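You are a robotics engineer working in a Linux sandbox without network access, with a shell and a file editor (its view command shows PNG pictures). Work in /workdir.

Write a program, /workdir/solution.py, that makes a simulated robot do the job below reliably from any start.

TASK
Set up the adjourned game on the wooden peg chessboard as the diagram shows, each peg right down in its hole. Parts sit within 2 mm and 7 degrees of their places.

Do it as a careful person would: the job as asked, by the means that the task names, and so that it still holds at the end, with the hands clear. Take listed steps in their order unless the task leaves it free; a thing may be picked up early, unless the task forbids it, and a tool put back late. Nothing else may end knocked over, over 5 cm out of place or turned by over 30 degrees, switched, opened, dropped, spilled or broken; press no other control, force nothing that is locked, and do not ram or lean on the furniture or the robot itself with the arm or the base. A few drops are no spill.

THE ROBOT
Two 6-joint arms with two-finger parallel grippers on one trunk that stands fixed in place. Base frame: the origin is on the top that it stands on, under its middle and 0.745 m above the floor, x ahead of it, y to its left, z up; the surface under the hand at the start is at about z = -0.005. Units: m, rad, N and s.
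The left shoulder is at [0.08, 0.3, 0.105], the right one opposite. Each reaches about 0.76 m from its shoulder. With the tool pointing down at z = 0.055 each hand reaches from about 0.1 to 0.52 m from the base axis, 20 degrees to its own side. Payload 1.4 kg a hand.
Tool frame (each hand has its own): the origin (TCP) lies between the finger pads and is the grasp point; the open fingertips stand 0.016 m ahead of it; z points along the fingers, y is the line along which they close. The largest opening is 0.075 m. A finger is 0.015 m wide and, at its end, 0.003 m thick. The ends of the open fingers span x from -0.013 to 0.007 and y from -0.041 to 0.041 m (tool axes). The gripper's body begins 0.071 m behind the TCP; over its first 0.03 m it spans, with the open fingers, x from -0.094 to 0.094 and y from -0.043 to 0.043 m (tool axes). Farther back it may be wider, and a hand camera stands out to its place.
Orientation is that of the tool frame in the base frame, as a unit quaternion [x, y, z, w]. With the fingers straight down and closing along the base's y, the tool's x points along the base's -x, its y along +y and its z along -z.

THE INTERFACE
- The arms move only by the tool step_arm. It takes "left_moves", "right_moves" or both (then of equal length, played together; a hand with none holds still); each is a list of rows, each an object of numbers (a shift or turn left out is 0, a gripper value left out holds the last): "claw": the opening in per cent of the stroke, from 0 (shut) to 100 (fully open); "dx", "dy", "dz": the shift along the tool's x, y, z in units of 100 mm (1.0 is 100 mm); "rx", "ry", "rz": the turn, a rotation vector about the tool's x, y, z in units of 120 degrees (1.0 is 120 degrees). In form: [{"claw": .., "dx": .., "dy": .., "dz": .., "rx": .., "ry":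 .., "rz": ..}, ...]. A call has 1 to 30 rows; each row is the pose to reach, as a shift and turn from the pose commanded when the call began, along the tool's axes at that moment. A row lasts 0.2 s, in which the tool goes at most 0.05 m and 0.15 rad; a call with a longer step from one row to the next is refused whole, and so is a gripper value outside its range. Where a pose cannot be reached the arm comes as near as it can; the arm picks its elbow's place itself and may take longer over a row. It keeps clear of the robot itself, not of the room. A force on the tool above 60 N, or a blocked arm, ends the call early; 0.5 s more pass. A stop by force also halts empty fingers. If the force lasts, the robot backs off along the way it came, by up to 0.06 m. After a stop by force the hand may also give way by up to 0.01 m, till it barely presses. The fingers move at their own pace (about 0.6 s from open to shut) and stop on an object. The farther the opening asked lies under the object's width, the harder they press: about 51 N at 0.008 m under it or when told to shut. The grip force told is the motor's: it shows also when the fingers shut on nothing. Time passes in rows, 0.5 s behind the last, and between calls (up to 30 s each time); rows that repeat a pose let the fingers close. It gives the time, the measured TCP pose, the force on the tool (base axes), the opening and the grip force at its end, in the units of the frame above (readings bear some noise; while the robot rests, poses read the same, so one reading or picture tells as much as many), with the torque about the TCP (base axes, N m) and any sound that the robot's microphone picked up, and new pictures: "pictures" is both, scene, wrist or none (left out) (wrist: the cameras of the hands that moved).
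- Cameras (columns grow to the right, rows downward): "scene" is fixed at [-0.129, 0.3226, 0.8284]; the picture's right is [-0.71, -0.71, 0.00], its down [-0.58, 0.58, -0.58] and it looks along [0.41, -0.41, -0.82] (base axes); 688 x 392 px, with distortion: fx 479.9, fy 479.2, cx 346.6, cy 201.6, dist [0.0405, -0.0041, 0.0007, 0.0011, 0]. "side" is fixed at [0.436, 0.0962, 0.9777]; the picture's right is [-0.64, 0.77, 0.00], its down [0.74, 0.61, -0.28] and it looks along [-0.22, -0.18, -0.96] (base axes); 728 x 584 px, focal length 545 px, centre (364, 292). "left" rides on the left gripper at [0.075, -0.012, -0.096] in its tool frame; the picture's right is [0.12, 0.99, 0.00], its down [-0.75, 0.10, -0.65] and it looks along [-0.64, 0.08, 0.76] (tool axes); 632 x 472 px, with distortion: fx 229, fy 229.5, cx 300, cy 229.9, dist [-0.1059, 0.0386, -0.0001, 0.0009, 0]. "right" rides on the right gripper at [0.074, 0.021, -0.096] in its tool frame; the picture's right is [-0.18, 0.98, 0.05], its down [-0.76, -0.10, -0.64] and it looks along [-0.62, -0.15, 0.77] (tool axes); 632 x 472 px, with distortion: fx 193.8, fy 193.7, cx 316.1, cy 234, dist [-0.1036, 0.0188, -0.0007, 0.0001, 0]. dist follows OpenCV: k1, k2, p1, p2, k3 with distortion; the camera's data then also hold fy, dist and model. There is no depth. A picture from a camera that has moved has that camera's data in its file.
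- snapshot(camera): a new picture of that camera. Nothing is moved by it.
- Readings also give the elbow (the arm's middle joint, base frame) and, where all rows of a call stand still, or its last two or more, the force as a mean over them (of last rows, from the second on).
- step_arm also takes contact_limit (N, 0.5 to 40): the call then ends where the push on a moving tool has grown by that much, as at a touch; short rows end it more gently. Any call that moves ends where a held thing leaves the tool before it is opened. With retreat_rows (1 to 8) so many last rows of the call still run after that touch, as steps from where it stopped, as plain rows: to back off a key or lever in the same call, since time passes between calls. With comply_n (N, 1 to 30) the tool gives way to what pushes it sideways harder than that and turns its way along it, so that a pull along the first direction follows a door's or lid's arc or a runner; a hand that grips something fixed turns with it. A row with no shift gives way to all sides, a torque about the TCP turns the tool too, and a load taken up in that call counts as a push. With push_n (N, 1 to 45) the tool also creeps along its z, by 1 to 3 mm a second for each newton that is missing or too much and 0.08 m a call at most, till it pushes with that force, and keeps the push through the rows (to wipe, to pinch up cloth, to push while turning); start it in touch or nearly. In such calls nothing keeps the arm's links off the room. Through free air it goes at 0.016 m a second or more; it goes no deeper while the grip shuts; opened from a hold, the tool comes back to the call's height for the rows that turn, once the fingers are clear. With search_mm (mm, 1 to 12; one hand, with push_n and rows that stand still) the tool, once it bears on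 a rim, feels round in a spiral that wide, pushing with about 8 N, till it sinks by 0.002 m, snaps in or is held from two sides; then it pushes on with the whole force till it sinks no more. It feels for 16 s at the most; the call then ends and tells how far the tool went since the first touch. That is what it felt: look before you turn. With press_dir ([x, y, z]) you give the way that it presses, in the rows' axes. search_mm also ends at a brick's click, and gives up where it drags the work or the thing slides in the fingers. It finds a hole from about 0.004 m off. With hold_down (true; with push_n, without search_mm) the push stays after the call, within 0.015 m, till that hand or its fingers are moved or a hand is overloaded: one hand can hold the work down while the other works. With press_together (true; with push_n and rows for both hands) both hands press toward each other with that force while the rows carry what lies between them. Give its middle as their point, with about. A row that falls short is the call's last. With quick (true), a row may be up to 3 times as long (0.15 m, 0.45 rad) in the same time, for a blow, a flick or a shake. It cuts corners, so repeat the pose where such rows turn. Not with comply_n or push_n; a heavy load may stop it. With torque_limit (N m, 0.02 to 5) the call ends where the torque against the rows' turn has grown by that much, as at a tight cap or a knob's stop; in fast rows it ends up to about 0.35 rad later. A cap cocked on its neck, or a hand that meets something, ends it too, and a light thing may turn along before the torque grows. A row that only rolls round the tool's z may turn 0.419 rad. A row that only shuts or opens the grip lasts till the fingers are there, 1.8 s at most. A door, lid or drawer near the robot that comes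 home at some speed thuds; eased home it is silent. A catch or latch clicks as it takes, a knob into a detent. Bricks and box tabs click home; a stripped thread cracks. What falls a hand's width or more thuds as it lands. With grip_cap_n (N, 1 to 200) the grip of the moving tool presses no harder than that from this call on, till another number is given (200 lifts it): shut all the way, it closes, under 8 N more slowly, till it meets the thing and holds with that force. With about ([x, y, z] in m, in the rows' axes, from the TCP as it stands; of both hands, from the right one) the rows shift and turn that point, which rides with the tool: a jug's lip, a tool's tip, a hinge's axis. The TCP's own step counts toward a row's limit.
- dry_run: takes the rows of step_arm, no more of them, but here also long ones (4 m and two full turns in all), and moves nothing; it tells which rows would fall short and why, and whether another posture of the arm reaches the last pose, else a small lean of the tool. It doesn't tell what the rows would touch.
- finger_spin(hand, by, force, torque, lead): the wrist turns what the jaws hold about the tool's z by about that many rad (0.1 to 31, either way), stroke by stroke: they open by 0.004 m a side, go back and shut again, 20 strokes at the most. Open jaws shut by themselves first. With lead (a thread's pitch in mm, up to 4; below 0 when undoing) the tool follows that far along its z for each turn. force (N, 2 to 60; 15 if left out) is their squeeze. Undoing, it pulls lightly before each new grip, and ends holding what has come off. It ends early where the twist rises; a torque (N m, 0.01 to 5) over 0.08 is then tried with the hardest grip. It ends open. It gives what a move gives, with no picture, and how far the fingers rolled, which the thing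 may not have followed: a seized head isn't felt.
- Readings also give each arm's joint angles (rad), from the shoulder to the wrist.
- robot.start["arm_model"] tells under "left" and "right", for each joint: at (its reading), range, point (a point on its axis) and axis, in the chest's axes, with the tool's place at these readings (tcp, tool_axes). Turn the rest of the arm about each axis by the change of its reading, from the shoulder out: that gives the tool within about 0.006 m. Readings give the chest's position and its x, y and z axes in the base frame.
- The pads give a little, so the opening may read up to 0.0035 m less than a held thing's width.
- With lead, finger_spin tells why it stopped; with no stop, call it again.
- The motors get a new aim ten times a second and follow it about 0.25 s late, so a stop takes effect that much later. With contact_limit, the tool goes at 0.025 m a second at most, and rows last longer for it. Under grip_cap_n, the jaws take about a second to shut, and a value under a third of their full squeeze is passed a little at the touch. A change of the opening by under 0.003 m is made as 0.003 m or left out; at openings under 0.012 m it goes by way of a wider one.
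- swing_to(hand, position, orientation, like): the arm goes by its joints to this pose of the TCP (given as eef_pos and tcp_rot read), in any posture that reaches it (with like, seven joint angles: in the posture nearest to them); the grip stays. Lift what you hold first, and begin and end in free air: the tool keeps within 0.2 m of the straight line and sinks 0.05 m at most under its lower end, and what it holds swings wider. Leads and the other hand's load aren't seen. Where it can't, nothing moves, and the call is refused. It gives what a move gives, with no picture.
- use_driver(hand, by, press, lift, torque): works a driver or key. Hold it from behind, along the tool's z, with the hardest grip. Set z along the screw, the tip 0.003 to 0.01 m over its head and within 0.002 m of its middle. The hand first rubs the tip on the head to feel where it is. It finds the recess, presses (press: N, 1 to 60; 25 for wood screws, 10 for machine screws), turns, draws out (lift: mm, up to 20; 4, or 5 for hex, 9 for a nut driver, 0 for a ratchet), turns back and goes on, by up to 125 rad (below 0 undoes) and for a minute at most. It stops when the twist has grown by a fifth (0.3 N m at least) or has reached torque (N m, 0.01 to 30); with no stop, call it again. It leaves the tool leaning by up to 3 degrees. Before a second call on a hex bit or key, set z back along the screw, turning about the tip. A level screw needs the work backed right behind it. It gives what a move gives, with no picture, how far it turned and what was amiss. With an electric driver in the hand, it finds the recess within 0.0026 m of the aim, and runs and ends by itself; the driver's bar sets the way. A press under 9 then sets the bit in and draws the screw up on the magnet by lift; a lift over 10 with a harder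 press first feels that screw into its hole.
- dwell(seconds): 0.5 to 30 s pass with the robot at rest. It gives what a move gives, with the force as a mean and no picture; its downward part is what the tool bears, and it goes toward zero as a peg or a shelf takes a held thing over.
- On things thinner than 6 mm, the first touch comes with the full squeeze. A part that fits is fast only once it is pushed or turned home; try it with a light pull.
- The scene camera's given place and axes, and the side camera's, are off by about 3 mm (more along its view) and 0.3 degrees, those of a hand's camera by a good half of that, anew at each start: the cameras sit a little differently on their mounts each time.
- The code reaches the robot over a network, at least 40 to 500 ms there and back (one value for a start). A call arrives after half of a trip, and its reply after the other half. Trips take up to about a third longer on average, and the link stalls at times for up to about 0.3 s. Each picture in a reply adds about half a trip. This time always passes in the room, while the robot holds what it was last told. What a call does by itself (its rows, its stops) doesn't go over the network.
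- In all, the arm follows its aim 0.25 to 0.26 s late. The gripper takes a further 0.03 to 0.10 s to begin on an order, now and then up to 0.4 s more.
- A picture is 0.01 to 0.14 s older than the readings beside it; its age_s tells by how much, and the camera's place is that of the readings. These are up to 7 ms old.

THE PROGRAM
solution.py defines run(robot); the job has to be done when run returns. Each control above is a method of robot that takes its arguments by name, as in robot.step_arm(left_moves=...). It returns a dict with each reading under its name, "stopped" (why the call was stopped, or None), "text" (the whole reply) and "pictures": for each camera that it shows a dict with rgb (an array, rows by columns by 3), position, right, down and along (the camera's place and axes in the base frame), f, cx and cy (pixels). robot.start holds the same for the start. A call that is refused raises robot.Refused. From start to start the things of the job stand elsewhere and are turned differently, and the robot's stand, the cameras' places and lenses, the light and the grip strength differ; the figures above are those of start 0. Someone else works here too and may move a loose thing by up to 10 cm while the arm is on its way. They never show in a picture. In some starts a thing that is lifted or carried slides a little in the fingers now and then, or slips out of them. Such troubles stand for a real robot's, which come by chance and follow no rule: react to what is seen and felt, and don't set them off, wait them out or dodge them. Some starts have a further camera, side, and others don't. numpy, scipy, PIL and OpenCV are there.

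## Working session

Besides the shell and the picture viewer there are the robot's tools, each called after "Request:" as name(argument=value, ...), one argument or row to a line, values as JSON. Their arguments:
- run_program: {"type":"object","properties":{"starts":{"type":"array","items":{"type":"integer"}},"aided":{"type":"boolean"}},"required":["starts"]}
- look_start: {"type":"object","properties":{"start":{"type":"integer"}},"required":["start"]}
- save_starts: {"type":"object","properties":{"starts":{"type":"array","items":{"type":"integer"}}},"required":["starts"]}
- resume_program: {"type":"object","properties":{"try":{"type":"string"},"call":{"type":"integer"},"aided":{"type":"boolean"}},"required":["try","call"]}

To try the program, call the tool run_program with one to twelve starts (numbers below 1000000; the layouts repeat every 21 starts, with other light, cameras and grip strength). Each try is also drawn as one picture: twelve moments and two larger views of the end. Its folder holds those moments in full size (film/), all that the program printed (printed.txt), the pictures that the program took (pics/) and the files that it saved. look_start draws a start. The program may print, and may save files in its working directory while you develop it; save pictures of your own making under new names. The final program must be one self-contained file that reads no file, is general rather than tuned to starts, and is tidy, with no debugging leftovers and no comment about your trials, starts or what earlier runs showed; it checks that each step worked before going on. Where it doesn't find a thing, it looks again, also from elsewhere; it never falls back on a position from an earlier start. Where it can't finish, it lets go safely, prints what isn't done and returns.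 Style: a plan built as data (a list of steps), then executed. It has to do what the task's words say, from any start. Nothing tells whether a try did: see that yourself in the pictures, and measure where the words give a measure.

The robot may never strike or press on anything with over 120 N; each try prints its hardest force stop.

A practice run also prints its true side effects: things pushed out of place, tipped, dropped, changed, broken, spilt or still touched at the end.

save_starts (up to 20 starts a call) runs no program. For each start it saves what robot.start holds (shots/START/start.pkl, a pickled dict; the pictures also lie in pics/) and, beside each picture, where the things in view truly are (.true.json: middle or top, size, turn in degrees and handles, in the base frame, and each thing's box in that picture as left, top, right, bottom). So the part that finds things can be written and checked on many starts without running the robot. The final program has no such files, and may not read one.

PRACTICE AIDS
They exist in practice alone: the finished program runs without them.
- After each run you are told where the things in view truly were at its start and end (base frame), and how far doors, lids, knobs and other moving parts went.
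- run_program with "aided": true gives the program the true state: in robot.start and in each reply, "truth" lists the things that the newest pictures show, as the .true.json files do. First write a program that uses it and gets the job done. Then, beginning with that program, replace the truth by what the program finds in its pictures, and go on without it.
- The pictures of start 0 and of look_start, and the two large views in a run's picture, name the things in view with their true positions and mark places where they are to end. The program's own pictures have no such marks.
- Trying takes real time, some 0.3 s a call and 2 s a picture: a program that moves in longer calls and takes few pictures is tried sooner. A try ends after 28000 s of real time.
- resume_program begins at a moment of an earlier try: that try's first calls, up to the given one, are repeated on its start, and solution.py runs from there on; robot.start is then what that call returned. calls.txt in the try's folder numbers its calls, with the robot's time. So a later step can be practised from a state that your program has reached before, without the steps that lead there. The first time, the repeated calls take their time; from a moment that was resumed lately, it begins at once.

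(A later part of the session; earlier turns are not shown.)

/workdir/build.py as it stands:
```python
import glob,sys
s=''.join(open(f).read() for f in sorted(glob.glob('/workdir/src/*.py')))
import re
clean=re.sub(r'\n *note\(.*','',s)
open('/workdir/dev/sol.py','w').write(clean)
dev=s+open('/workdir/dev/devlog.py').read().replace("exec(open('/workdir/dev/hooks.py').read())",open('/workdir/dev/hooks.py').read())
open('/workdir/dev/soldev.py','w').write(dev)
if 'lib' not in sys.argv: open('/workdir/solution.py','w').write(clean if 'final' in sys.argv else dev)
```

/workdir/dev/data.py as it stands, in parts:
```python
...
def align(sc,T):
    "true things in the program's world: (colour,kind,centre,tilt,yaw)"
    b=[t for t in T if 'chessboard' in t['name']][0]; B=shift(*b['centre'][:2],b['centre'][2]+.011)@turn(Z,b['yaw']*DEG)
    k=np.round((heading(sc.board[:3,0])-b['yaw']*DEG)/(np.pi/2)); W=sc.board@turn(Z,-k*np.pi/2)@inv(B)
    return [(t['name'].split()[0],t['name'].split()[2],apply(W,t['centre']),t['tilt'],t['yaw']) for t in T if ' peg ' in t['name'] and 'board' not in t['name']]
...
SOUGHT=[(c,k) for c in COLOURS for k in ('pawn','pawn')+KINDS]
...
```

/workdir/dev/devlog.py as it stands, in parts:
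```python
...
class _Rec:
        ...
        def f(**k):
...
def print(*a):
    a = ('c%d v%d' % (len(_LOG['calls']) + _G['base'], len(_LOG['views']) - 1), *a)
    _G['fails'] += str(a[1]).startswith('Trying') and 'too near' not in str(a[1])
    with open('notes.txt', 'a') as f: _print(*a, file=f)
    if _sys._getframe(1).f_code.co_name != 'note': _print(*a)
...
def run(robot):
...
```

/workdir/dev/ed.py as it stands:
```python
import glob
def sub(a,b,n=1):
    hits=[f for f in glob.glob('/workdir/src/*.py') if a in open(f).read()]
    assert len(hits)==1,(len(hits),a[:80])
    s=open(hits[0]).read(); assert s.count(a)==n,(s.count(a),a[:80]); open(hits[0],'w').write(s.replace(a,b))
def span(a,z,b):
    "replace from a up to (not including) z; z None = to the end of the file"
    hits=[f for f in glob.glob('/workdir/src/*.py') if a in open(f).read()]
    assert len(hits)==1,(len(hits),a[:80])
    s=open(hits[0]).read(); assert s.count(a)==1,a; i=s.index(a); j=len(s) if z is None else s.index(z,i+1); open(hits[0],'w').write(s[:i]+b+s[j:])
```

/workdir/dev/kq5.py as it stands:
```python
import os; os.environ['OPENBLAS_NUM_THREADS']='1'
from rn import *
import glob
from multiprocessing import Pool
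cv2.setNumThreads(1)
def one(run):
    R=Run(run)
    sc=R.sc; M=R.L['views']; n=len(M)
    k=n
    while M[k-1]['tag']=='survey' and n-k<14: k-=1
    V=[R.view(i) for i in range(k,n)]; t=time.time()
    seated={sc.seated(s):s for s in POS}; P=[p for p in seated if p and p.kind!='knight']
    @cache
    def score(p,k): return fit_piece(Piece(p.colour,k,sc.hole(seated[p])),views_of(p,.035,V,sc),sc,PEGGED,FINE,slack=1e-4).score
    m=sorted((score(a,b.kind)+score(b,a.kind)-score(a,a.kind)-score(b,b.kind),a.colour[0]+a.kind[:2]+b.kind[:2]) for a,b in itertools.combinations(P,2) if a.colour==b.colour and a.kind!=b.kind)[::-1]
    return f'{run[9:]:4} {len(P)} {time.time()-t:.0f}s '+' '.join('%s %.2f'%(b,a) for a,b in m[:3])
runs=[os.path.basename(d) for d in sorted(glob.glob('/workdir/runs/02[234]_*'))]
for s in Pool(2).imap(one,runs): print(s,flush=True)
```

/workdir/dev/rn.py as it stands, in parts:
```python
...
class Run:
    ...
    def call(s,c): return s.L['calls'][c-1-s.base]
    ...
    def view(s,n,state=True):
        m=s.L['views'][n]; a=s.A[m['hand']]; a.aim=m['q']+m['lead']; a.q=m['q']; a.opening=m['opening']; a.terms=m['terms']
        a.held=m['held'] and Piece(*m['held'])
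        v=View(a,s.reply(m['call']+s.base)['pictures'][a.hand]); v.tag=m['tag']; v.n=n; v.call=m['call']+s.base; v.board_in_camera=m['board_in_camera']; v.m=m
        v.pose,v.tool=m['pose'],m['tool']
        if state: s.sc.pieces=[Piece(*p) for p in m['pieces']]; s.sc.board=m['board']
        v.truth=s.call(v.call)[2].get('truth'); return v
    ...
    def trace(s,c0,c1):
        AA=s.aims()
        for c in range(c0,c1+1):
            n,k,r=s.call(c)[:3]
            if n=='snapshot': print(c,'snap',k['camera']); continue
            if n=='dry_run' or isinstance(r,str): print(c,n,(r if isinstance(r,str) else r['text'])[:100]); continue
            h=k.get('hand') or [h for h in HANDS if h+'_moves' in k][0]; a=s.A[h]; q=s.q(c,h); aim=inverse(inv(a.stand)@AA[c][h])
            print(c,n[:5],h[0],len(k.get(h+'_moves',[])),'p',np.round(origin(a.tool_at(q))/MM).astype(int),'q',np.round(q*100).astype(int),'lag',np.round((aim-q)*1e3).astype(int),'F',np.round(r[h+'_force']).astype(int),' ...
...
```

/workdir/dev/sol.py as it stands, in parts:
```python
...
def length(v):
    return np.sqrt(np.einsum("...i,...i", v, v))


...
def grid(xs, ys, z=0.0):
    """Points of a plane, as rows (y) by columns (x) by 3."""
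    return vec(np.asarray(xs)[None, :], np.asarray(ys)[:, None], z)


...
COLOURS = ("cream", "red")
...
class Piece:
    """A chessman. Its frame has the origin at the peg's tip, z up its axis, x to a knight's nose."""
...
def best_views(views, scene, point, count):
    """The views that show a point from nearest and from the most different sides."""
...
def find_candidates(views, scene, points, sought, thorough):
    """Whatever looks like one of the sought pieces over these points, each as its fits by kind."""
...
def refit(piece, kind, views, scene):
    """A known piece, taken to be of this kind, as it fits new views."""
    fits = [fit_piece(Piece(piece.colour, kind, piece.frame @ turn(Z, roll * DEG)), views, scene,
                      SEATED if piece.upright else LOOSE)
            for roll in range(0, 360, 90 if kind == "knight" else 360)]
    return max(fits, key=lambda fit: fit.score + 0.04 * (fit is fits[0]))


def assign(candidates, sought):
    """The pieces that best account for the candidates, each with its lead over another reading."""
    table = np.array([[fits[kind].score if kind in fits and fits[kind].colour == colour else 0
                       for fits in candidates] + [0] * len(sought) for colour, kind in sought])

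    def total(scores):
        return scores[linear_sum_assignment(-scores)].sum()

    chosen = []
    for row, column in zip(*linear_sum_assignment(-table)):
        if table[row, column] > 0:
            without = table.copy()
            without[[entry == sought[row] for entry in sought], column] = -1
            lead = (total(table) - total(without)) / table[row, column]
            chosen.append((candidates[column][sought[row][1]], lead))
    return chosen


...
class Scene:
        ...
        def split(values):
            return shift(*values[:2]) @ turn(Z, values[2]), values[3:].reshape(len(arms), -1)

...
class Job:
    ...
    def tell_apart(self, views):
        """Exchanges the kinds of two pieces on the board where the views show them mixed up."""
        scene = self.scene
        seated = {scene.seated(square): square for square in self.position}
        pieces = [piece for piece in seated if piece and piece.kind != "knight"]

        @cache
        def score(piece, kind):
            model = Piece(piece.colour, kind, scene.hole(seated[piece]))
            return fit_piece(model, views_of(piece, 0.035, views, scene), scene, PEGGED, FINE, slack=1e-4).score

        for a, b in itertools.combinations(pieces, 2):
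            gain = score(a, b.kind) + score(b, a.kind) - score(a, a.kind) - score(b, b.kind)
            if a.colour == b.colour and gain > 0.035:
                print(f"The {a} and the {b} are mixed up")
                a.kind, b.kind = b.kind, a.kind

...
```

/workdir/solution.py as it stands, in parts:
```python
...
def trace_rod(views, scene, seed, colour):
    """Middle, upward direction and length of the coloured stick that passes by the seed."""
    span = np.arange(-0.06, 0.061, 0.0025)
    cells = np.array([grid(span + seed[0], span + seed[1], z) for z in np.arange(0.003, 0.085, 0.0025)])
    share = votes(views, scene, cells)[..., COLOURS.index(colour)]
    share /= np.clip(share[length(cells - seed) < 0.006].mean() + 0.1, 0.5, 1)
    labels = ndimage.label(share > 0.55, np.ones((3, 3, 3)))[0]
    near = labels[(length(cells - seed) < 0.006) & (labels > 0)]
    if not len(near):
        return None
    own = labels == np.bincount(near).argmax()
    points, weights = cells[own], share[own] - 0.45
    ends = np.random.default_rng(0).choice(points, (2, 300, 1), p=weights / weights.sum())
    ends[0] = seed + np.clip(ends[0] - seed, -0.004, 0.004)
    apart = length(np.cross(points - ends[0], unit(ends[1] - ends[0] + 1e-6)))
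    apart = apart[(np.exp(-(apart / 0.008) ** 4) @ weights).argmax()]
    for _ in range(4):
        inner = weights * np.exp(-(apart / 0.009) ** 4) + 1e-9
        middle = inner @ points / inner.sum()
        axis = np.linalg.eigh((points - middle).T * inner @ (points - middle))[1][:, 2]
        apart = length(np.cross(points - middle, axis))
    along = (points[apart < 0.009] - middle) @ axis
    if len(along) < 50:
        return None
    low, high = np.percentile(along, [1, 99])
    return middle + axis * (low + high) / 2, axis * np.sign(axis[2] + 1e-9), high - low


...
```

```bash
cd /workdir; cd dev; python - <<'E'
from ed import *
sub("gain > 0.035","gain > 0.03")
E
cd ..; python build.py; cd dev; cat > det2.py <<'E'
import os; os.environ['OPENBLAS_NUM_THREADS']='1'
from rn import *
from data import SOUGHT
import glob,re
from multiprocessing import Pool
cv2.setNumThreads(1)
def one(run):
  try:
    R=Run(run); sc=R.sc; N=open(R.dir+'/notes.txt').read()
    nb=int(re.findall(r'v(\d+) +board',N)[-1]); nf=int(re.search(r'v(\d+) found',N)[1])
    V=[R.view(i,False) for i in range(nf+1) if not nb<i<=nb+3]; sc.pieces=[]; t=time.time()
    C=find_candidates(V,sc,grid(np.arange(0.03,0.6,.003),sc.site[1]+np.arange(-.41,.39,.003)),SOUGHT,False); A=assign(C,SOUGHT)
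    out=[]; T={}
    for v in V:
        for x in v.truth or []: T[x['name'],tuple(np.round(x['centre'],2))]=x
    for x in align(sc,list(T.values())):
        p,lead=min(A,key=lambda a:length(a[0].middle-x[2])); d=length(p.middle-x[2])
        if d>.008 or (p.colour,p.kind)!=x[:2]: out.append(f'   BAD {x[0]} {x[1]} {x[2]*1e3} got {p} d {d*1e3:.0f} score {p.score:.2f} lead {lead:.2f}')
    L=sorted((l,p.colour[0]+p.kind[:2],p.score) for p,l in A)
    extra=['%.2f'%max(p.score for p in f.values()) for f in C if not any(p is q for p in f.values() for q,_ in A)]
    return '\n'.join([f'{run[9:]:4} {time.time()-t:.0f}s n{len(A)} min {min(p.score for p,_ in A):.2f} lead '+' '.join(f'{k} {l:.2f}' for l,k,s in L[:3:2])+' extra '+max(extra,default='')]+out)
  except Exception as e: return f'{run} {e!r}'
runs=[os.path.basename(d) for d in sorted(glob.glob('/workdir/runs/02[1234]_*'))]
for s in Pool(2).imap(one,runs): print(s,flush=True)
E
python det2.py > /tmp/det2.txt 2>&1; cat /tmp/det2.txt
```

```text
Still running in the background as job /tmp/bash_jobs.1000/5267b0553722 (pid 10478).
```

```bash
cat /tmp/det2.txt
```

```text
10   44s n16 min 0.44 lead rki 0.24 cki 0.30 extra 0.21
12   57s n16 min 0.37 lead cqu 0.25 rqu 0.36 extra 0.24
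13   50s n16 min 0.45 lead cki 0.14 rqu 0.29 extra 0.27
15   49s n16 min 0.57 lead rki 0.31 cqu 0.34 extra 
16   58s n16 min 0.43 lead rki 0.24 rqu 0.25 extra 0.24
18   38s n16 min 0.36 lead rki 0.19 cqu 0.34 extra 0.19
19   46s n16 min 0.43 lead cki 0.19 rki 0.33 extra 0.25
4    45s n16 min 0.43 lead cki 0.24 rqu 0.28 extra 0.18
1    45s n16 min 0.39 lead rqu 0.30 rki 0.33 extra 0.18
14   49s n16 min 0.39 lead cki 0.23 rqu 0.34 extra 0.20
16   60s n16 min 0.33 lead cpa 0.24 cki 0.29 extra 0.25
18   37s n16 min 0.35 lead rki 0.24 cqu 0.33 extra 0.21
2    54s n16 min 0.42 lead cki 0.29 rqu 0.35 extra 0.25
20   43s n16 min 0.38 lead rki 0.23 cqu 0.36 extra 0.21
6    44s n16 min 0.28 lead cki 0.18 cpa 0.29 extra 0.21
   BAD cream rook [ 174.3 -209.5   23. ] got cream pawn d 85 score 0.46 lead 0.29
8    51s n16 min 0.45 lead cki 0.26 cqu 0.29 extra 0.25
105  65s n16 min 0.45 lead rqu 0.35 rki 0.41 extra 0.18
112  37s n16 min 0.40 lead cki 0.24 rqu 0.26 extra 
   BAD red pawn [ 311.1 -411.6    9. ] got red queen d 67 score 0.60 lead 0.26
114  55s n16 min 0.33 lead cqu 0.21 rki 0.26 extra 0.22
116  118s n16 min 0.17 lead cbi 0.07 cro 0.23 extra 0.19
   BAD cream king [127.8 118.5   8. ] got cream pawn d 94 score 0.48 lead 0.40
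   BAD cream bishop [109.9  22.8  26. ] got cream pawn d 52 score 0.45 lead 0.38
119  105s n16 min 0.29 lead cki 0.21 rqu 0.33 extra 0.24
120  36s n16 min 0.41 lead cqu 0.29 rqu 0.34 extra 
122  133s n16 min 0.21 lead cpa 0.03 cro 0.22 extra 0.22
   BAD cream knight [294.6 244.9  24. ] got cream pawn d 3 score 0.21 lead 0.03
   BAD cream pawn [372.5 114.4   8. ] got cream pawn d 143 score 0.41 lead 0.45
124  131s n16 min 0.19 lead cqu 0.03 rki 0.30 extra 0.20
   BAD cream queen [ 53.7 163.7   8. ] got cream pawn d 76 score 0.46 lead 0.45
127  44s n16 min 0.43 lead rki 0.23 cqu 0.40 extra 0.18
129  131s n16 min 0.24 lead cpa 0.15 cqu 0.27 extra 0.27
   BAD cream pawn [160.1  81.6  20. ] got cream pawn d 67 score 0.40 lead 0.49
130  55s n16 min 0.33 lead cki 0.23 rki 0.33 extra 
131  37s n16 min 0.46 lead rqu 0.33 cqu 0.43 extra 0.18
136  46s n16 min 0.36 lead cki 0.13 rki 0.38 extra 0.19
138  108s n16 min 0.30 lead rki 0.23 cqu 0.31 extra 0.28
139  45s n16 min 0.18 lead cki 0.13 rqu 0.35 extra 0.31
   BAD cream rook [120.9 -58.8  22. ] got red knight d 67 score 0.51 lead 0.43
   BAD red pawn [ 489.1 -198.8    8. ] got red rook d 43 score 0.61 lead 0.59
143  49s n16 min 0.45 lead cqu 0.30 rqu 0.33 extra 0.19
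```

```bash
cd /workdir; for r in 022_start6 023_start112 023_start116 023_start122 023_start124 024_start129 024_start139; do echo $r; grep "found" runs/$r/notes.txt | head -3 | sed 's/ [cr][a-z][a-z]:0.[4-9][0-9]\/0.[2-9][0-9]//g' | cut -c1-200; done; cd dev; cat > kq6.py <<'E'
import os; os.environ['OPENBLAS_NUM_THREADS']='1'
from rn import *
import glob,re
from multiprocessing import Pool
cv2.setNumThreads(1)
def one(run):
    R=Run(run); sc=R.sc; N=open(R.dir+'/notes.txt').read()
    nb=int(re.findall(r'v(\d+) +board',N)[-1]); nf=int(re.search(r'v(\d+) MOVE',N)[1])
    V=[R.view(i,False) for i in range(nf+1) if not nb<i<=nb+3]; sc.pieces=[]
    out={}
    for p in [Piece(*p) for p in R.L['views'][nf+1]['pieces']]:
        if p.kind in('king','queen'):
            near=best_views(V,sc,p.middle,8); s={k:refit(p,k,near,sc).score for k in('king','queen')}
            k=p.kind if not('138' in run and p.colour=='cream') else {'king':'queen','queen':'king'}[p.kind]
            out[p.colour,k]=s['king']/s['queen']
    return out
runs=[os.path.basename(d) for d in sorted(glob.glob('/workdir/runs/02[1234]_*'))]
O=Pool(2).map(one,runs)
for c in COLOURS:
    for k in('king','queen'): print(c,k,' '.join('%.2f'%x for x in sorted(o[c,k] for o in O if (c,k) in o)))
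E
timeout 550 python kq6.py
```

```text
022_start6
c128 v35 found cqu:0.36/0.27 cro:0.27/0.15 cki:0.52/0.19
c149 v40 found cro:0.18/0.08 rkn:0.63/1.00
c204 v57 found cro:0.36/0.45
023_start112
c125 v33 found
c141 v37 found ckn:0.46/1.00 rkn:0.58/1.00
c394 v69 found 
023_start116
c124 v33 found cbi:0.17/0.14 cqu:0.50/0.14 cki:0.18/0.07
c146 v39 found cbi:0.16/0.24 rkn:0.50/1.00
c195 v54 found 
023_start122
c121 v32 found cpa:0.20/0.10 ckn:0.22/0.09
c140 v37 found ckn:0.34/0.30 rkn:0.64/1.00
c311 v59 found rpa:0.78/1.00
023_start124
c116 v32 found cqu:0.19/0.20 cki:0.72/0.05
c138 v38 found rkn:0.52/1.00 cki:0.71/0.19
c714 v105 found cqu:0.58/1.00
024_start129
c117 v32 found cpa:0.35/0.48 cpa:0.20/0.10
c136 v37 found cpa:0.33/0.24 rkn:0.65/1.00
c167 v44 found 
024_start139
c136 v37 found cro:0.17/0.31 cki:0.64/0.14
c156 v42 found cro:0.36/0.55
c305 v64 found 
cream king 0.95 0.99 0.99 1.01 1.01 1.03 1.03 1.04 1.05 1.05 1.05 1.05 1.06 1.06 1.07 1.07 1.07 1.08 1.08 1.09 1.10 1.10 1.11 1.11 1.12 1.12 1.13 1.13 1.15 1.19 1.20
cream queen 0.66 0.69 0.70 0.71 0.71 0.73 0.73 0.73 0.73 0.73 0.73 0.74 0.74 0.75 0.75 0.76 0.76 0.76 0.77 0.77 0.77 0.77 0.77 0.79 0.79 0.80 0.80 0.81 0.81 0.82 0.83 0.84
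red king 1.01 1.01 1.02 1.02 1.03 1.03 1.03 1.03 1.03 1.03 1.04 1.04 1.04 1.04 1.05 1.05 1.06 1.06 1.06 1.06 1.06 1.07 1.07 1.08 1.08 1.09 1.09 1.09 1.09 1.09 1.11 1.12
red queen 0.65 0.67 0.68 0.68 0.68 0.68 0.70 0.71 0.71 0.71 0.71 0.71 0.71 0.72 0.72 0.72 0.73 0.73 0.73 0.73 0.74 0.74 0.74 0.75 0.76 0.76 0.76 0.77 0.77 0.78 0.80 0.82
```

```bash
cd /workdir/dev; python - <<'E'
from ed import *
sub('''                       for fits in candidates] + [0] * len(sought) for colour, kind in sought])

''','''                       for fits in candidates] + [0] * len(sought) for colour, kind in sought], float)
    table[[kind == "king" for _, kind in sought]] *= 1.11     # its flat cross fits a turned outline poorly

''')
E
cat > hooks.py <<'E'
_MAXT, _MAXF = 3600, 6
_ts = Job.take_stock
def _ts2(s, *a):
    v = _ts(s, *a)
    col = COLOURS[int(s.scene.site[1] * 1e4) % 2]
    P = [p for p in s.scene.pieces if p.colour == col and p.kind in ('king', 'queen')]
    if len(P) == 2 and not _G.get('swapped'):
        _G['swapped'] = 1; P[0].kind, P[1].kind = P[1].kind, P[0].kind; print('TEST swapped', col)
    return v
Job.take_stock = _ts2
E
cd ..; python build.py
```

```text
(no output)
```

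Request:
run_program(
  starts=[147,153,155,159],
  aided=true,
)

```text
start 147: the program ran to its end; ended at 1928 s after 1237 calls; force stops 0; side effects: none; picture: runs/025_start147/film.png
truly, at the start (base frame, m): wooden peg chessboard middle [0.334, -0.044, 0.006], turned -90.0 degrees; cream peg king middle [0.134, 0.222, 0.003], turned 8.0 degrees; cream peg queen middle [0.179, -0.127, 0.004], turned -158.0 degrees; cream peg rook middle [0.452, 0.202, 0.018], turned -31.0 degrees; cream peg bishop middle [0.226, 0.149, 0.026], turned -133.0 degrees; cream peg knight middle [0.363, 0.27, 0.019], turned 94.0 degrees; cream peg pawn middle [0.077, 0.032, 0.015], turned 67.0 degrees; cream peg pawn middle [0.44, 0.148, 0.015], turned -176.0 degrees; cream peg pawn middle [0.269, 0.19, 0.015], turned -134.0 degrees; red peg king middle [0.321, -0.341, 0.003], turned -169.0 degrees; red peg queen middle [0.136, 0.066, 0.004], turned 84.0 degrees; red peg rook middle [0.17, -0.306, 0.018], turned 75.0 degrees; red peg bishop middle [0.267, -0.322, 0.021], turned -1.0 degrees; red peg knight middle [0.44, -0.214, 0.019], turned 40.0 degrees; red peg pawn middle [0.372, -0.309, 0.015], turned 6.0 degrees; red peg pawn middle [0.24, -0.308, 0.003], turned 7.0 degrees
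truly, at the end (base frame, m): wooden peg chessboard middle [0.334, -0.044, 0.006], turned -90.0 degrees; cream peg king middle [0.244, -0.11, 0.04], turned 121.0 degrees; cream peg queen middle [0.295, -0.031, 0.037], turned 142.0 degrees; cream peg rook middle [0.243, -0.058, 0.031], turned 8.0 degrees; cream peg bishop middle [0.294, 0.021, 0.034], turned -90.0 degrees; cream peg knight middle [0.347, -0.057, 0.032], turned -90.0 degrees; cream peg pawn middle [0.269, -0.084, 0.028], turned 167.0 degrees; cream peg pawn middle [0.296, -0.136, 0.028], turned 136.0 degrees; cream peg pawn middle [0.32, 0.047, 0.028], turned -60.0 degrees; red peg king middle [0.426, -0.135, 0.04], turned -172.0 degrees; red peg queen middle [0.398, -0.005, 0.037], turned 70.0 degrees; red peg rook middle [0.425, -0.083, 0.031], turned -145.0 degrees; red peg bishop middle [0.346, -0.005, 0.034], turned 17.0 degrees; red peg knight middle [0.373, -0.083, 0.032], turned -89.0 degrees; red peg pawn middle [0.372, 0.047, 0.028], turned -49.0 degrees; red peg pawn middle [0.348, -0.135, 0.028], turned 171.0 degrees
c140 v37 TEST swapped cream
c1061 v151 The cream queen and the cream king are mixed up
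c1237 v178 The position is set up
c1237 v178 real 2014 cpu 246 MB 603

start 153: the program ran to its end; ended at 1883 s after 1223 calls; force stops 0; side effects: none; picture: runs/025_start153/film.png
truly, at the start (base frame, m): wooden peg chessboard middle [0.382, -0.333, 0.006], turned -87.0 degrees; cream peg king middle [0.159, -0.111, 0.003], turned 79.0 degrees; cream peg queen middle [0.165, -0.295, 0.004], turned -36.0 degrees; cream peg rook middle [0.177, -0.21, 0.018], turned 143.0 degrees; cream peg bishop middle [0.474, -0.15, 0.021], turned 118.0 degrees; cream peg knight middle [0.338, -0.077, 0.019], turned 143.0 degrees; cream peg pawn middle [0.393, -0.079, 0.015], turned 148.0 degrees; cream peg pawn middle [0.227, -0.14, 0.015], turned -173.0 degrees; cream peg pawn middle [0.449, -0.042, 0.015], turned -124.0 degrees; red peg king middle [0.381, -0.608, 0.003], turned -44.0 degrees; red peg queen middle [0.119, -0.504, 0.004], turned 9.0 degrees; red peg rook middle [0.153, -0.574, 0.018], turned -23.0 degrees; red peg bishop middle [0.501, -0.487, 0.021], turned -112.0 degrees; red peg knight middle [0.532, -0.607, 0.019], turned 16.0 degrees; red peg pawn middle [0.444, -0.689, 0.015], turned -106.0 degrees; red peg pawn middle [0.211, -0.627, 0.015], turned 13.0 degrees
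truly, at the end (base frame, m): wooden peg chessboard middle [0.382, -0.333, 0.006], turned -87.0 degrees; cream peg king middle [0.295, -0.402, 0.04], turned -19.0 degrees; cream peg queen middle [0.343, -0.322, 0.037], turned 139.0 degrees; cream peg rook middle [0.292, -0.35, 0.031], turned -121.0 degrees; cream peg bishop middle [0.341, -0.269, 0.034], turned -2.0 degrees; cream peg knight middle [0.396, -0.345, 0.032], turned -87.0 degrees; cream peg pawn middle [0.348, -0.426, 0.028], turned -11.0 degrees; cream peg pawn middle [0.319, -0.375, 0.028], turned 6.0 degrees; cream peg pawn middle [0.365, -0.243, 0.028], turned -36.0 degrees; red peg king middle [0.478, -0.42, 0.04], turned 47.0 degrees; red peg queen middle [0.445, -0.291, 0.037], turned 115.0 degrees; red peg rook middle [0.475, -0.367, 0.031], turned -66.0 degrees; red peg bishop middle [0.394, -0.293, 0.034], turned 2.0 degrees; red peg knight middle [0.424, -0.37, 0.032], turned -87.0 degrees; red peg pawn middle [0.45, -0.395, 0.028], turned -95.0 degrees; red peg pawn middle [0.4, -0.423, 0.028], turned 0.0 degrees
c145 v39 TEST swapped red
c190 v45 Trying anew: the cream pawn does not show where it was
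c1057 v165 The red queen and the red king are mixed up
c1223 v191 The position is set up
c1223 v191 real 1982 cpu 248 MB 701

start 155: the program ran to its end; ended at 1919 s after 1388 calls; force stops 0; side effects: none; picture: runs/025_start155/film.png
truly, at the start (base frame, m): wooden peg chessboard middle [0.273, -0.022, 0.008], turned 8.0 degrees; cream peg king middle [0.445, -0.012, 0.005], turned -29.0 degrees; cream peg queen middle [0.446, 0.184, 0.006], turned 90.0 degrees; cream peg rook middle [0.194, 0.119, 0.02], turned 94.0 degrees; cream peg bishop middle [0.27, 0.23, 0.005], turned 9.0 degrees; cream peg knight middle [0.157, 0.121, 0.021], turned 6.0 degrees; cream peg pawn middle [0.455, 0.069, 0.017], turned 72.0 degrees; cream peg pawn middle [0.464, 0.13, 0.017], turned 78.0 degrees; cream peg pawn middle [0.446, 0.23, 0.017], turned -170.0 degrees; red peg king middle [0.202, -0.215, 0.005], turned -124.0 degrees; red peg queen middle [0.175, -0.292, 0.006], turned 2.0 degrees; red peg rook middle [0.457, -0.133, 0.02], turned 24.0 degrees; red peg bishop middle [0.228, -0.3, 0.023], turned -158.0 degrees; red peg knight middle [0.472, -0.264, 0.021], turned -147.0 degrees; red peg pawn middle [0.501, -0.192, 0.017], turned 131.0 degrees; red peg pawn middle [0.474, -0.078, 0.017], turned 66.0 degrees
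truly, at the end (base frame, m): wooden peg chessboard middle [0.273, -0.022, 0.008], turned 8.0 degrees; cream peg king middle [0.35, -0.103, 0.042], turned 40.0 degrees; cream peg queen middle [0.266, -0.062, 0.039], turned 12.0 degrees; cream peg rook middle [0.299, -0.11, 0.033], turned -39.0 degrees; cream peg bishop middle [0.214, -0.07, 0.036], turned -107.0 degrees; cream peg knight middle [0.284, -0.007, 0.034], turned 9.0 degrees; cream peg pawn middle [0.321, -0.08, 0.03], turned 54.0 degrees; cream peg pawn middle [0.369, -0.047, 0.03], turned 54.0 degrees; cream peg pawn middle [0.185, -0.048, 0.03], turned -166.0 degrees; red peg king middle [0.35, 0.081, 0.042], turned -118.0 degrees; red peg queen middle [0.225, 0.037, 0.039], turned -94.0 degrees; red peg rook middle [0.299, 0.074, 0.033], turned 63.0 degrees; red peg bishop middle [0.233, -0.015, 0.036], turned -173.0 degrees; red peg knight middle [0.306, 0.023, 0.034], turned 9.0 degrees; red peg pawn middle [0.361, 0.004, 0.03], turned 164.0 degrees; red peg pawn middle [0.328, 0.052, 0.03], turned 95.0 degrees
c135 v37 TEST swapped red
c595 v91 Trying anew: the red knight does not show where it was put
c1213 v188 The red queen and the red king are mixed up
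c1388 v213 The position is set up
c1388 v213 real 2030 cpu 292 MB 860

start 159: the program ran to its end; ended at 2759 s after 1535 calls; force stops 0; side effects: none; picture: runs/025_start159/film.png
truly, at the start (base frame, m): wooden peg chessboard middle [0.344, 0.005, 0.008], turned -91.0 degrees; cream peg king middle [0.126, 0.226, 0.005], turned 151.0 degrees; cream peg queen middle [0.433, 0.159, 0.005], turned -21.0 degrees; cream peg rook middle [0.093, 0.104, 0.019], turned -59.0 degrees; cream peg bishop middle [0.48, 0.248, 0.022], turned -173.0 degrees; cream peg knight middle [0.427, 0.244, 0.02], turned 37.0 degrees; cream peg pawn middle [0.2, 0.223, 0.016], turned 11.0 degrees; cream peg pawn middle [0.143, 0.024, 0.016], turned 18.0 degrees; cream peg pawn middle [0.183, -0.112, 0.016], turned -24.0 degrees; red peg king middle [0.277, -0.262, 0.005], turned -82.0 degrees; red peg queen middle [0.466, -0.211, 0.005], turned -132.0 degrees; red peg rook middle [0.394, -0.337, 0.019], turned 28.0 degrees; red peg bishop middle [0.137, -0.13, 0.022], turned -77.0 degrees; red peg knight middle [0.427, -0.139, 0.02], turned 156.0 degrees; red peg pawn middle [0.16, -0.18, 0.016], turned 62.0 degrees; red peg pawn middle [0.363, -0.276, 0.016], turned 127.0 degrees
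truly, at the end (base frame, m): wooden peg chessboard middle [0.344, 0.005, 0.008], turned -91.0 degrees; cream peg king middle [0.252, -0.059, 0.042], turned 88.0 degrees; cream peg queen middle [0.306, 0.018, 0.038], turned -63.0 degrees; cream peg rook middle [0.253, -0.007, 0.032], turned 19.0 degrees; cream peg bishop middle [0.306, 0.071, 0.035], turned 140.0 degrees; cream peg knight middle [0.357, -0.008, 0.033], turned -90.0 degrees; cream peg pawn middle [0.333, 0.096, 0.029], turned -47.0 degrees; cream peg pawn middle [0.279, -0.033, 0.029], turned -30.0 degrees; cream peg pawn middle [0.304, -0.085, 0.029], turned -16.0 degrees; red peg king middle [0.434, -0.087, 0.042], turned 56.0 degrees; red peg queen middle [0.41, 0.044, 0.038], turned -155.0 degrees; red peg rook middle [0.435, -0.035, 0.032], turned 22.0 degrees; red peg bishop middle [0.358, 0.044, 0.035], turned -42.0 degrees; red peg knight middle [0.383, -0.034, 0.033], turned -91.0 degrees; red peg pawn middle [0.356, -0.086, 0.029], turned -9.0 degrees; red peg pawn middle [0.408, -0.061, 0.029], turned 55.0 degrees
c156 v41 TEST swapped cream
c728 v102 Trying anew: the cream queen slipped from the fingers
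c756 v108 Trying anew: the left hand came too near the robot
c761 v108 Trying anew: the left hand came too near the robot
c766 v108 Trying anew: the left hand came too near the robot
c788 v109 Trying anew: the right hand came too near the robot
c796 v109 Trying anew: the left hand came too near the robot
c806 v109   [robot] right hand would fall short: row 4 (row 4: the arm would meet the robot's body; short by 0.015 m and 0.0 rad; no clear posture reaches the last pose from here; it does with the tool turned by [-0.07, 
c806 v109 Trying anew: the right hand would come too near the robot
c814 v109 Trying anew: the left hand came too near the robot
c1191 v162 Trying anew: the cream queen slipped from the fingers
c1360 v192 The cream queen and the cream king are mixed up
c1535 v218 The position is set up
c1535 v218 real 2710 cpu 428 MB 871
```

```bash
cd /workdir; echo "_MAXT, _MAXF = 4500, 8" > dev/hooks.py; awk '{c=substr($1,2)+0} c>=715 && c<=835' runs/025_start159/notes.txt | cut -c1-170; grep "MOVE cream queen" runs/025_start159/notes.txt | tail -5| cut -c1-170; cd dev; python -c "
from rn import *
R=Run('025_start159'); R.trace(750,768); print(R.call(756)[2]['text'][-300:])"
```

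```text
c716 v101   put red bishop score 0.61>0.56 d [ 0.8 -0.1 -0. ]  err[ 0.5 -0.3  1. ] tilt 0/0
c716 v101 MOVE cream queen d3 left cost 18.3 h51 slant-90 pad [-4.5 11. ] w14 open 28 swing  at [127.2 223.1   9.1]
c721 v102   pick cream queen score 0.48>0.63 d [-1.8  0.3  0.1]  err[-310.3   62.9    1.2] tilt 94/93
c726 v102   grip [ 0.2  0.2 -0.5] 13.9
c728 v102 Trying anew: the cream queen slipped from the fingers
c753 v108 found cqu:0.62/1.00
c753 v108 MOVE cream queen d3 left cost 34.1 h51 slant-90 pad [-4.5 11. ] w14 open 18 swing  at [115.1 236.1   9.9]
c756 v108 Trying anew: the left hand came too near the robot
c760 v108 MOVE cream queen d3 left cost 45.3 h41 slant-110 pad [ 2. 11.] w14 open 18  stopover at [115.1 236.1   9.9]
c761 v108 Trying anew: the left hand came too near the robot
c765 v108 MOVE cream queen d3 left cost 50.7 h41 slant90 pad [-4.  12.5] w14 open 22  stopover at [115.1 236.1   9.9]
c766 v108 Trying anew: the left hand came too near the robot
c770 v108 MOVE cream queen d3 right cost 55.8 h41 slant-110 pad [ 2.5 12.5] w14 open 22  stopover at [115.1 236.1   9.9]
c778 v109   pick cream queen score 0.62>0.71 d [ 0.1 -0.3  0.2]  err[-320.6   75.3    2.1] tilt 93/93
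c788 v109 Trying anew: the right hand came too near the robot
c792 v109 MOVE cream queen d3 left cost 58.8 h51 slant-90 pad [-4.5 11. ] w14 open 18 swing  at [115.1 236.1   9.9]
c796 v109 Trying anew: the left hand came too near the robot
c800 v109 MOVE cream queen d3 right cost 67.8 h51 slant-120 pad [ 2.5 12.5] w14 open 22  stopover at [115.1 236.1   9.9]
c806 v109   [robot] right hand would fall short: row 4 (row 4: the arm would meet the robot's body; short by 0.015 m and 0.0 rad; no clear posture reaches the last pose f
c806 v109 Trying anew: the right hand would come too near the robot
c810 v109 MOVE cream queen d3 left cost 69.5 h51 slant-100 pad [-4.5 11. ] w14 open 16 swing  at [115.1 236.1   9.9]
c814 v109 Trying anew: the left hand came too near the robot
c818 v109 MOVE red queen c7 right cost 10.0 h51 slant-80 pad [-2.5  9.5] w14 open 28 swing  at [ 469.7 -210.8    8.4]
c825 v110   pick red queen score 0.59>0.57 d [ 0.1  0.  -0.1]  err[-0.8 -1.4  0.3] tilt 93/93
c830 v110   grip [ 1.  -0.6 -1.2] 13.6
c835 v111   held score 0.61 dtip [ 0.5 -1.5 -0.1] sl -80 w 13.6  err[-0.3  0.3  0.1] tilt 72/72
c810 v109 MOVE cream queen d3 left cost 69.5 h51 slant-100 pad [-4.5 11. ] w14 open 16 swing  at [115.1 236.1   9.9]
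c1174 v161 MOVE cream queen d3 left cost 38.6 h51 slant70 pad [ 2.5 12.5] w14 open 18  stopover at [115.1 236.1   9.9]
c1215 v168 MOVE cream queen d3 left cost 25.7 h12 slant110 pad [-2.5  9.5] w20 open 34  stopover at [188.6 254.1  10.3]
c1259 v175 MOVE cream queen d3 right cost 5.7 h51 slant-100 pad [-2.5  9.5] w14 open 28 swing  at [150.3   2.6   8.9]
c1402 v197 MOVE cream queen d3 right cost 0.2 h41 slant-10 pad [-1.  7.] w14 open 28   at [255.5 -58.2  40.7]
750 snap right
751 step_ r 8 p [175 129 102] q [134  53 123 126  16 172] lag [ -3 -17   4  10 -13   9] F [0 0 0] w75 
752 swing r 0 p [175 129 102] q [134  53 123 126  16 172] lag [ -2 -17   3   9 -13   8] F [1 1 0] w75 
753 snap right
754 step_ r 28 p [ 248 -295  205] q [  1 -29 175 149   0   0] lag [-12  -6   4  13  -5   0] F [0 0 1] w75 
755 swing r 0 p [ 247 -296  205] q [  1 -29 174 149   1   0] lag [-10  -7   5   8  -5  -1] F [1 0 0] w75 
756 step_ l 8 p [162 284 148] q [ 31 -62 218 152 -17  52] lag [  13 -144  187    9  -79  226] F [0 1 0] w51 
757 swing l 0 p [162 284 148] q [ 31 -62 218 152 -17  52] lag [ 0 -2  0  0 -2 -2] F [0 0 0] w33 
758 step_ l 1 p [162 285 147] q [ 37 -68 221 149 -21  47] lag [-1 -6  3 -4 -6  2] F [ 0 -1  1] w18 
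759 swing r 0 p [ 247 -295  205] q [  1 -29 174 149   1   0] lag [ 0  0  0  0 -2  0] F [0 1 0] w75 
760 step_ r 1 p [ 247 -295  205] q [  1 -29 174 149   1   0] lag [ 0  0  0  0 -2  0] F [0 0 0] w75 
761 step_ l 7 p [132 251 125] q [   9 -105  238  150  -13   97] lag [-140 -138   74   10   53  230] F [ 0 -1  0] w18 
762 swing l 0 p [132 251 125] q [   9 -105  238  150  -13   97] lag [ 2  0  0  0  0 -1] F [0 0 0] w18 
763 step_ l 1 p [132 251 125] q [   8 -104  238  150  -13   97] lag [ 7 -2  1  0 -3 -6] F [-1 -1  0] w18 
764 swing r 0 p [ 247 -295  206] q [  1 -29 174 149   1   0] lag [-2  0  1  0  0  0] F [1 0 1] w75 
765 step_ r 1 p [ 247 -295  206] q [  1 -29 174 149   1   0] lag [-2  0  1  0  0  0] F [0 0 0] w75 
766 step_ l 27 p [133 249 116] q [ -80  -82  234  149  -15 -121] lag [-17   8  15  17 -16 -22] F [0 0 0] w22 
767 swing l 0 p [133 249 115] q [ -80  -82  234  149  -15 -122] lag [-4 -4  1  0  2  3] F [ 0 -1  1] w22 
768 step_ l 1 p [133 249 115] q [ -80  -82  234  149  -15 -122] lag [-1 -4  1  0  2  2] F [0 0 0] w22 
th: 0.075
right_grip_force: 0.0
right_joint angles: [0.01, -0.293, 0.0, 1.745, 1.492, 1.566, -0.002]
right_elbow: [0.004, -0.301, 0.3579]
left joints allow a turn about the tool's z of: [2.443, 0.0]
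chest position: [0.0001, -0.0, 0.105]
chest axes: [[1.0, 0.0, 0.0], [0.0, 1.0, 0.0], [0.0, 0.0, 1.0]]
```

```bash
cd /workdir; python - <<'E'
import glob,re,collections
S=collections.defaultdict(lambda:[0,0]); 
for f in sorted(glob.glob('runs/02[2345]_*/notes.txt')):
    cur=None
    for l in open(f):
        m=re.search(r'MOVE (\w+) (\w+) \w+ (\w+) cost \S+ h(\d+) slant(\S+) pad \[(.*?)\] w(\d+) open \d+ (swing)?',l)
        if m:
            lying=abs(int(m[5]))>50
            cur=(m[2] if lying else 'standing','h'+m[4] if lying else '',' '.join(m[6].split()),m[8] or ''); S[cur][0]+=1; last=''
        elif 'slipped' in l and cur: S[cur][1]+=1; print(f.split('/')[1],cur,'after',last); cur=None
        else: last=' '.join(l.split()[2:])[:60]
for k in sorted(S): print(k,S[k])
E
```

```text
022_start14 ('queen', 'h51', '-2.5 9.5', 'swing') after grip [ 1.3 0.6 -1.8] 13.9
022_start16 ('queen', 'h41', '-4. 12.5', '') after grip [ 0.1 0.9 -0.1] 13.5
022_start2 ('queen', 'h51', '-2.5 9.5', 'swing') after grip [-0.4 0.8 -1. ] 13.6
022_start8 ('queen', 'h51', '-2.5 9.5', 'swing') after side score 0.48 dtip [-41.1 2.3 59.7] sl -12 w 13.7 err[ 0.2
023_start120 ('standing', '', '-1. 7.', '') after grip [-0.4 -0.3 -0.6] 12.2
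023_start122 ('standing', '', '-1. 7.', '') after grip [ 1. 0. -0.2] 11.2
023_start122 ('rook', 'h40', '-2.5 9.5', 'swing') after grip [-1.5 1.4 -1.6] 14.9
023_start122 ('standing', '', '-1. 7.', '') after held score 0.64 dtip [ 0.1 1.2 -0.6] sl -10 w 8.9 yaw -30 er
023_start122 ('standing', '', '-1. 7.', '') after grip [ 0.3 0.2 -0.4] 12.1
023_start124 ('queen', 'h51', '-2.5 9.5', 'swing') after grip [ 0.3 -0.8 -0.1] 13.8
023_start124 ('queen', 'h51', '-2.5 9.5', 'swing') after grip [ 0. 0.6 -0.1] 13.6
024_start138 ('standing', '', '-1. 7.', '') after held score 0.59 dtip [-1.8 2.3 -0.2] sl -10 w 11.4 err[-0.4 
025_start159 ('queen', 'h51', '-4.5 11.', 'swing') after grip [ 0.2 0.2 -0.5] 13.9
025_start159 ('queen', 'h51', '2.5 12.5', '') after grip [-0.2 -0.3 0.4] 12.5
('bishop', 'h12', '-1. 7.', '') [1, 0]
('bishop', 'h35', '-2.5 9.5', '') [2, 0]
('bishop', 'h35', '2. 11.', '') [1, 0]
('bishop', 'h41', '-2.5 9.5', 'swing') [2, 0]
('bishop', 'h41', '-4.5 11.', 'swing') [3, 0]
('king', 'h12', '-1. 7.', '') [1, 0]
('king', 'h12', '-2.5 9.5', '') [2, 0]
('king', 'h12', '2. 11.', '') [1, 0]
('king', 'h43', '-2.5 9.5', '') [10, 0]
('king', 'h43', '2. 11.', '') [6, 0]
('king', 'h53', '-2.5 9.5', 'swing') [44, 0]
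('king', 'h53', '-4.5 11.', 'swing') [12, 0]
('knight', 'h12', '-1. 7.', '') [2, 0]
('knight', 'h12', '-2.5 9.5', '') [7, 0]
('knight', 'h33', '-4. 12.5', '') [1, 0]
('knight', 'h37', '-2.5 9.5', 'swing') [1, 0]
('knight', 'h37', '-4. 12.5', 'swing') [1, 0]
('knight', 'h37', '-4.5 11.', 'swing') [4, 0]
('pawn', 'h12', '-2.5 9.5', '') [3, 0]
('pawn', 'h12', '-4.5 11.', '') [1, 0]
('pawn', 'h12', '2. 11.', '') [2, 0]
('pawn', 'h30', '-4.5 11.', '') [1, 0]
('pawn', 'h30', '2. 11.', '') [1, 0]
('pawn', 'h32', '-2.5 9.5', 'swing') [10, 0]
('pawn', 'h32', '-4.5 11.', 'swing') [3, 0]
('queen', 'h12', '-1. 7.', '') [1, 0]
('queen', 'h12', '-2.5 9.5', '') [5, 0]
('queen', 'h12', '-4.5 11.', '') [1, 0]
('queen', 'h12', '2. 11.', '') [2, 0]
('queen', 'h41', '-2.5 9.5', '') [4, 0]
('queen', 'h41', '-4. 12.5', '') [2, 1]
('queen', 'h41', '-4.5 11.', '') [4, 0]
('queen', 'h41', '2. 11.', '') [5, 0]
('queen', 'h41', '2.5 12.5', '') [1, 0]
('queen', 'h51', '-2.5 9.5', 'swing') [61, 5]
('queen', 'h51', '-4.5 11.', 'swing') [11, 1]
('queen', 'h51', '2.5 12.5', '') [2, 1]
('rook', 'h40', '-2.5 9.5', 'swing') [4, 1]
('rook', 'h40', '-4.5 11.', 'swing') [1, 0]
('standing', '', '-1. 7.', '') [349, 5]
('standing', '', '-2.5 9.5', '') [13, 0]
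('standing', '', '-2.5 9.5', 'swing') [1, 0]
('standing', '', '-4.5 11.', '') [4, 0]
('standing', '', '2. 11.', '') [8, 0]
```

```bash
cd /workdir/dev; python - <<'E'
from ed import *
sub('''    points, weights = cells[own], share[own] - 0.45
''','''    stride = 1 + own.sum() // 5000
    points, weights = cells[own][::stride], share[own][::stride] - 0.45
''')
E
cd ..; python build.py final; wc solution.py; awk 'length>120' solution.py | wc -l; awk '{print length}' solution.py | sort -n | tail -3; grep -n "note\|start [0-9]\|trial\|debug\|truth\|open(" solution.py; python -m pyflakes solution.py 2>&1 | head; python - <<'E'
import ast,re
s=open('/workdir/solution.py').read(); t=ast.parse(s)
names=set()
for n in ast.walk(t):
    if isinstance(n,(ast.FunctionDef,ast.ClassDef)): names.add(n.name)
    if isinstance(n,ast.Name) and isinstance(n.ctx,ast.Store): names.add(n.id)
    if isinstance(n,ast.alias): names.add(n.asname or n.name)
    if isinstance(n,ast.arg): names.add(n.arg)
    if isinstance(n,ast.Attribute) and isinstance(n.ctx,ast.Store): names.add(n.attr)
print([n for n in names if len(re.findall(r'\b'+n+r'\b',s))<2])
E
grep -n "print(" solution.py; cat runs/025_start147/printed.txt | cut -c1-150; ls runs/025_start147/film; ls runs/025_start147/pics | sort -n | tail -4
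```

```text
  2272  13288 108858 solution.py
0
116
116
117
python3.13: No module named pyflakes
['__str__', '__post_init__']
1995:                print(f"Leaving out a viewpoint: {reason}")
2014:                print("The board was moved between two pictures; measuring it anew")
2138:                print(f"The {a} and the {b} are mixed up")
2181:                    print(f"Freeing the {arm.hand} hand: {reason}")
2201:                print(f"Trying anew: {reason}")
2257:            print(f"Could not {step.name}: {reason}")
2272:    print(f"Not done: {', '.join(left)}" if left else "The position is set up")
c140 v37 TEST swapped cream
c1061 v151 The cream queen and the cream king are mixed up
c1237 v178 The position is set up
c1237 v178 real 2014 cpu 246 MB 603
00_0s.png
01_48s.png
02_103s.png
03_149s.png
04_265s.png
05_447s.png
06_681s.png
07_887s.png
08_1103s.png
09_1289s.png
10_1590s.png
11_1928s.png
1293_right.json
1293_right.png
1296_right.json
1296_right.png
```

```bash
cd /workdir; cp solution.py dev/final_v1.py; python -c "print([s%21 for s in [210021,315022,420023,525024,630025,735026,840027,945028,105029,21030,42031,63032]])"
```

```text
[0, 1, 2, 3, 4, 5, 6, 7, 8, 9, 10, 11]
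```

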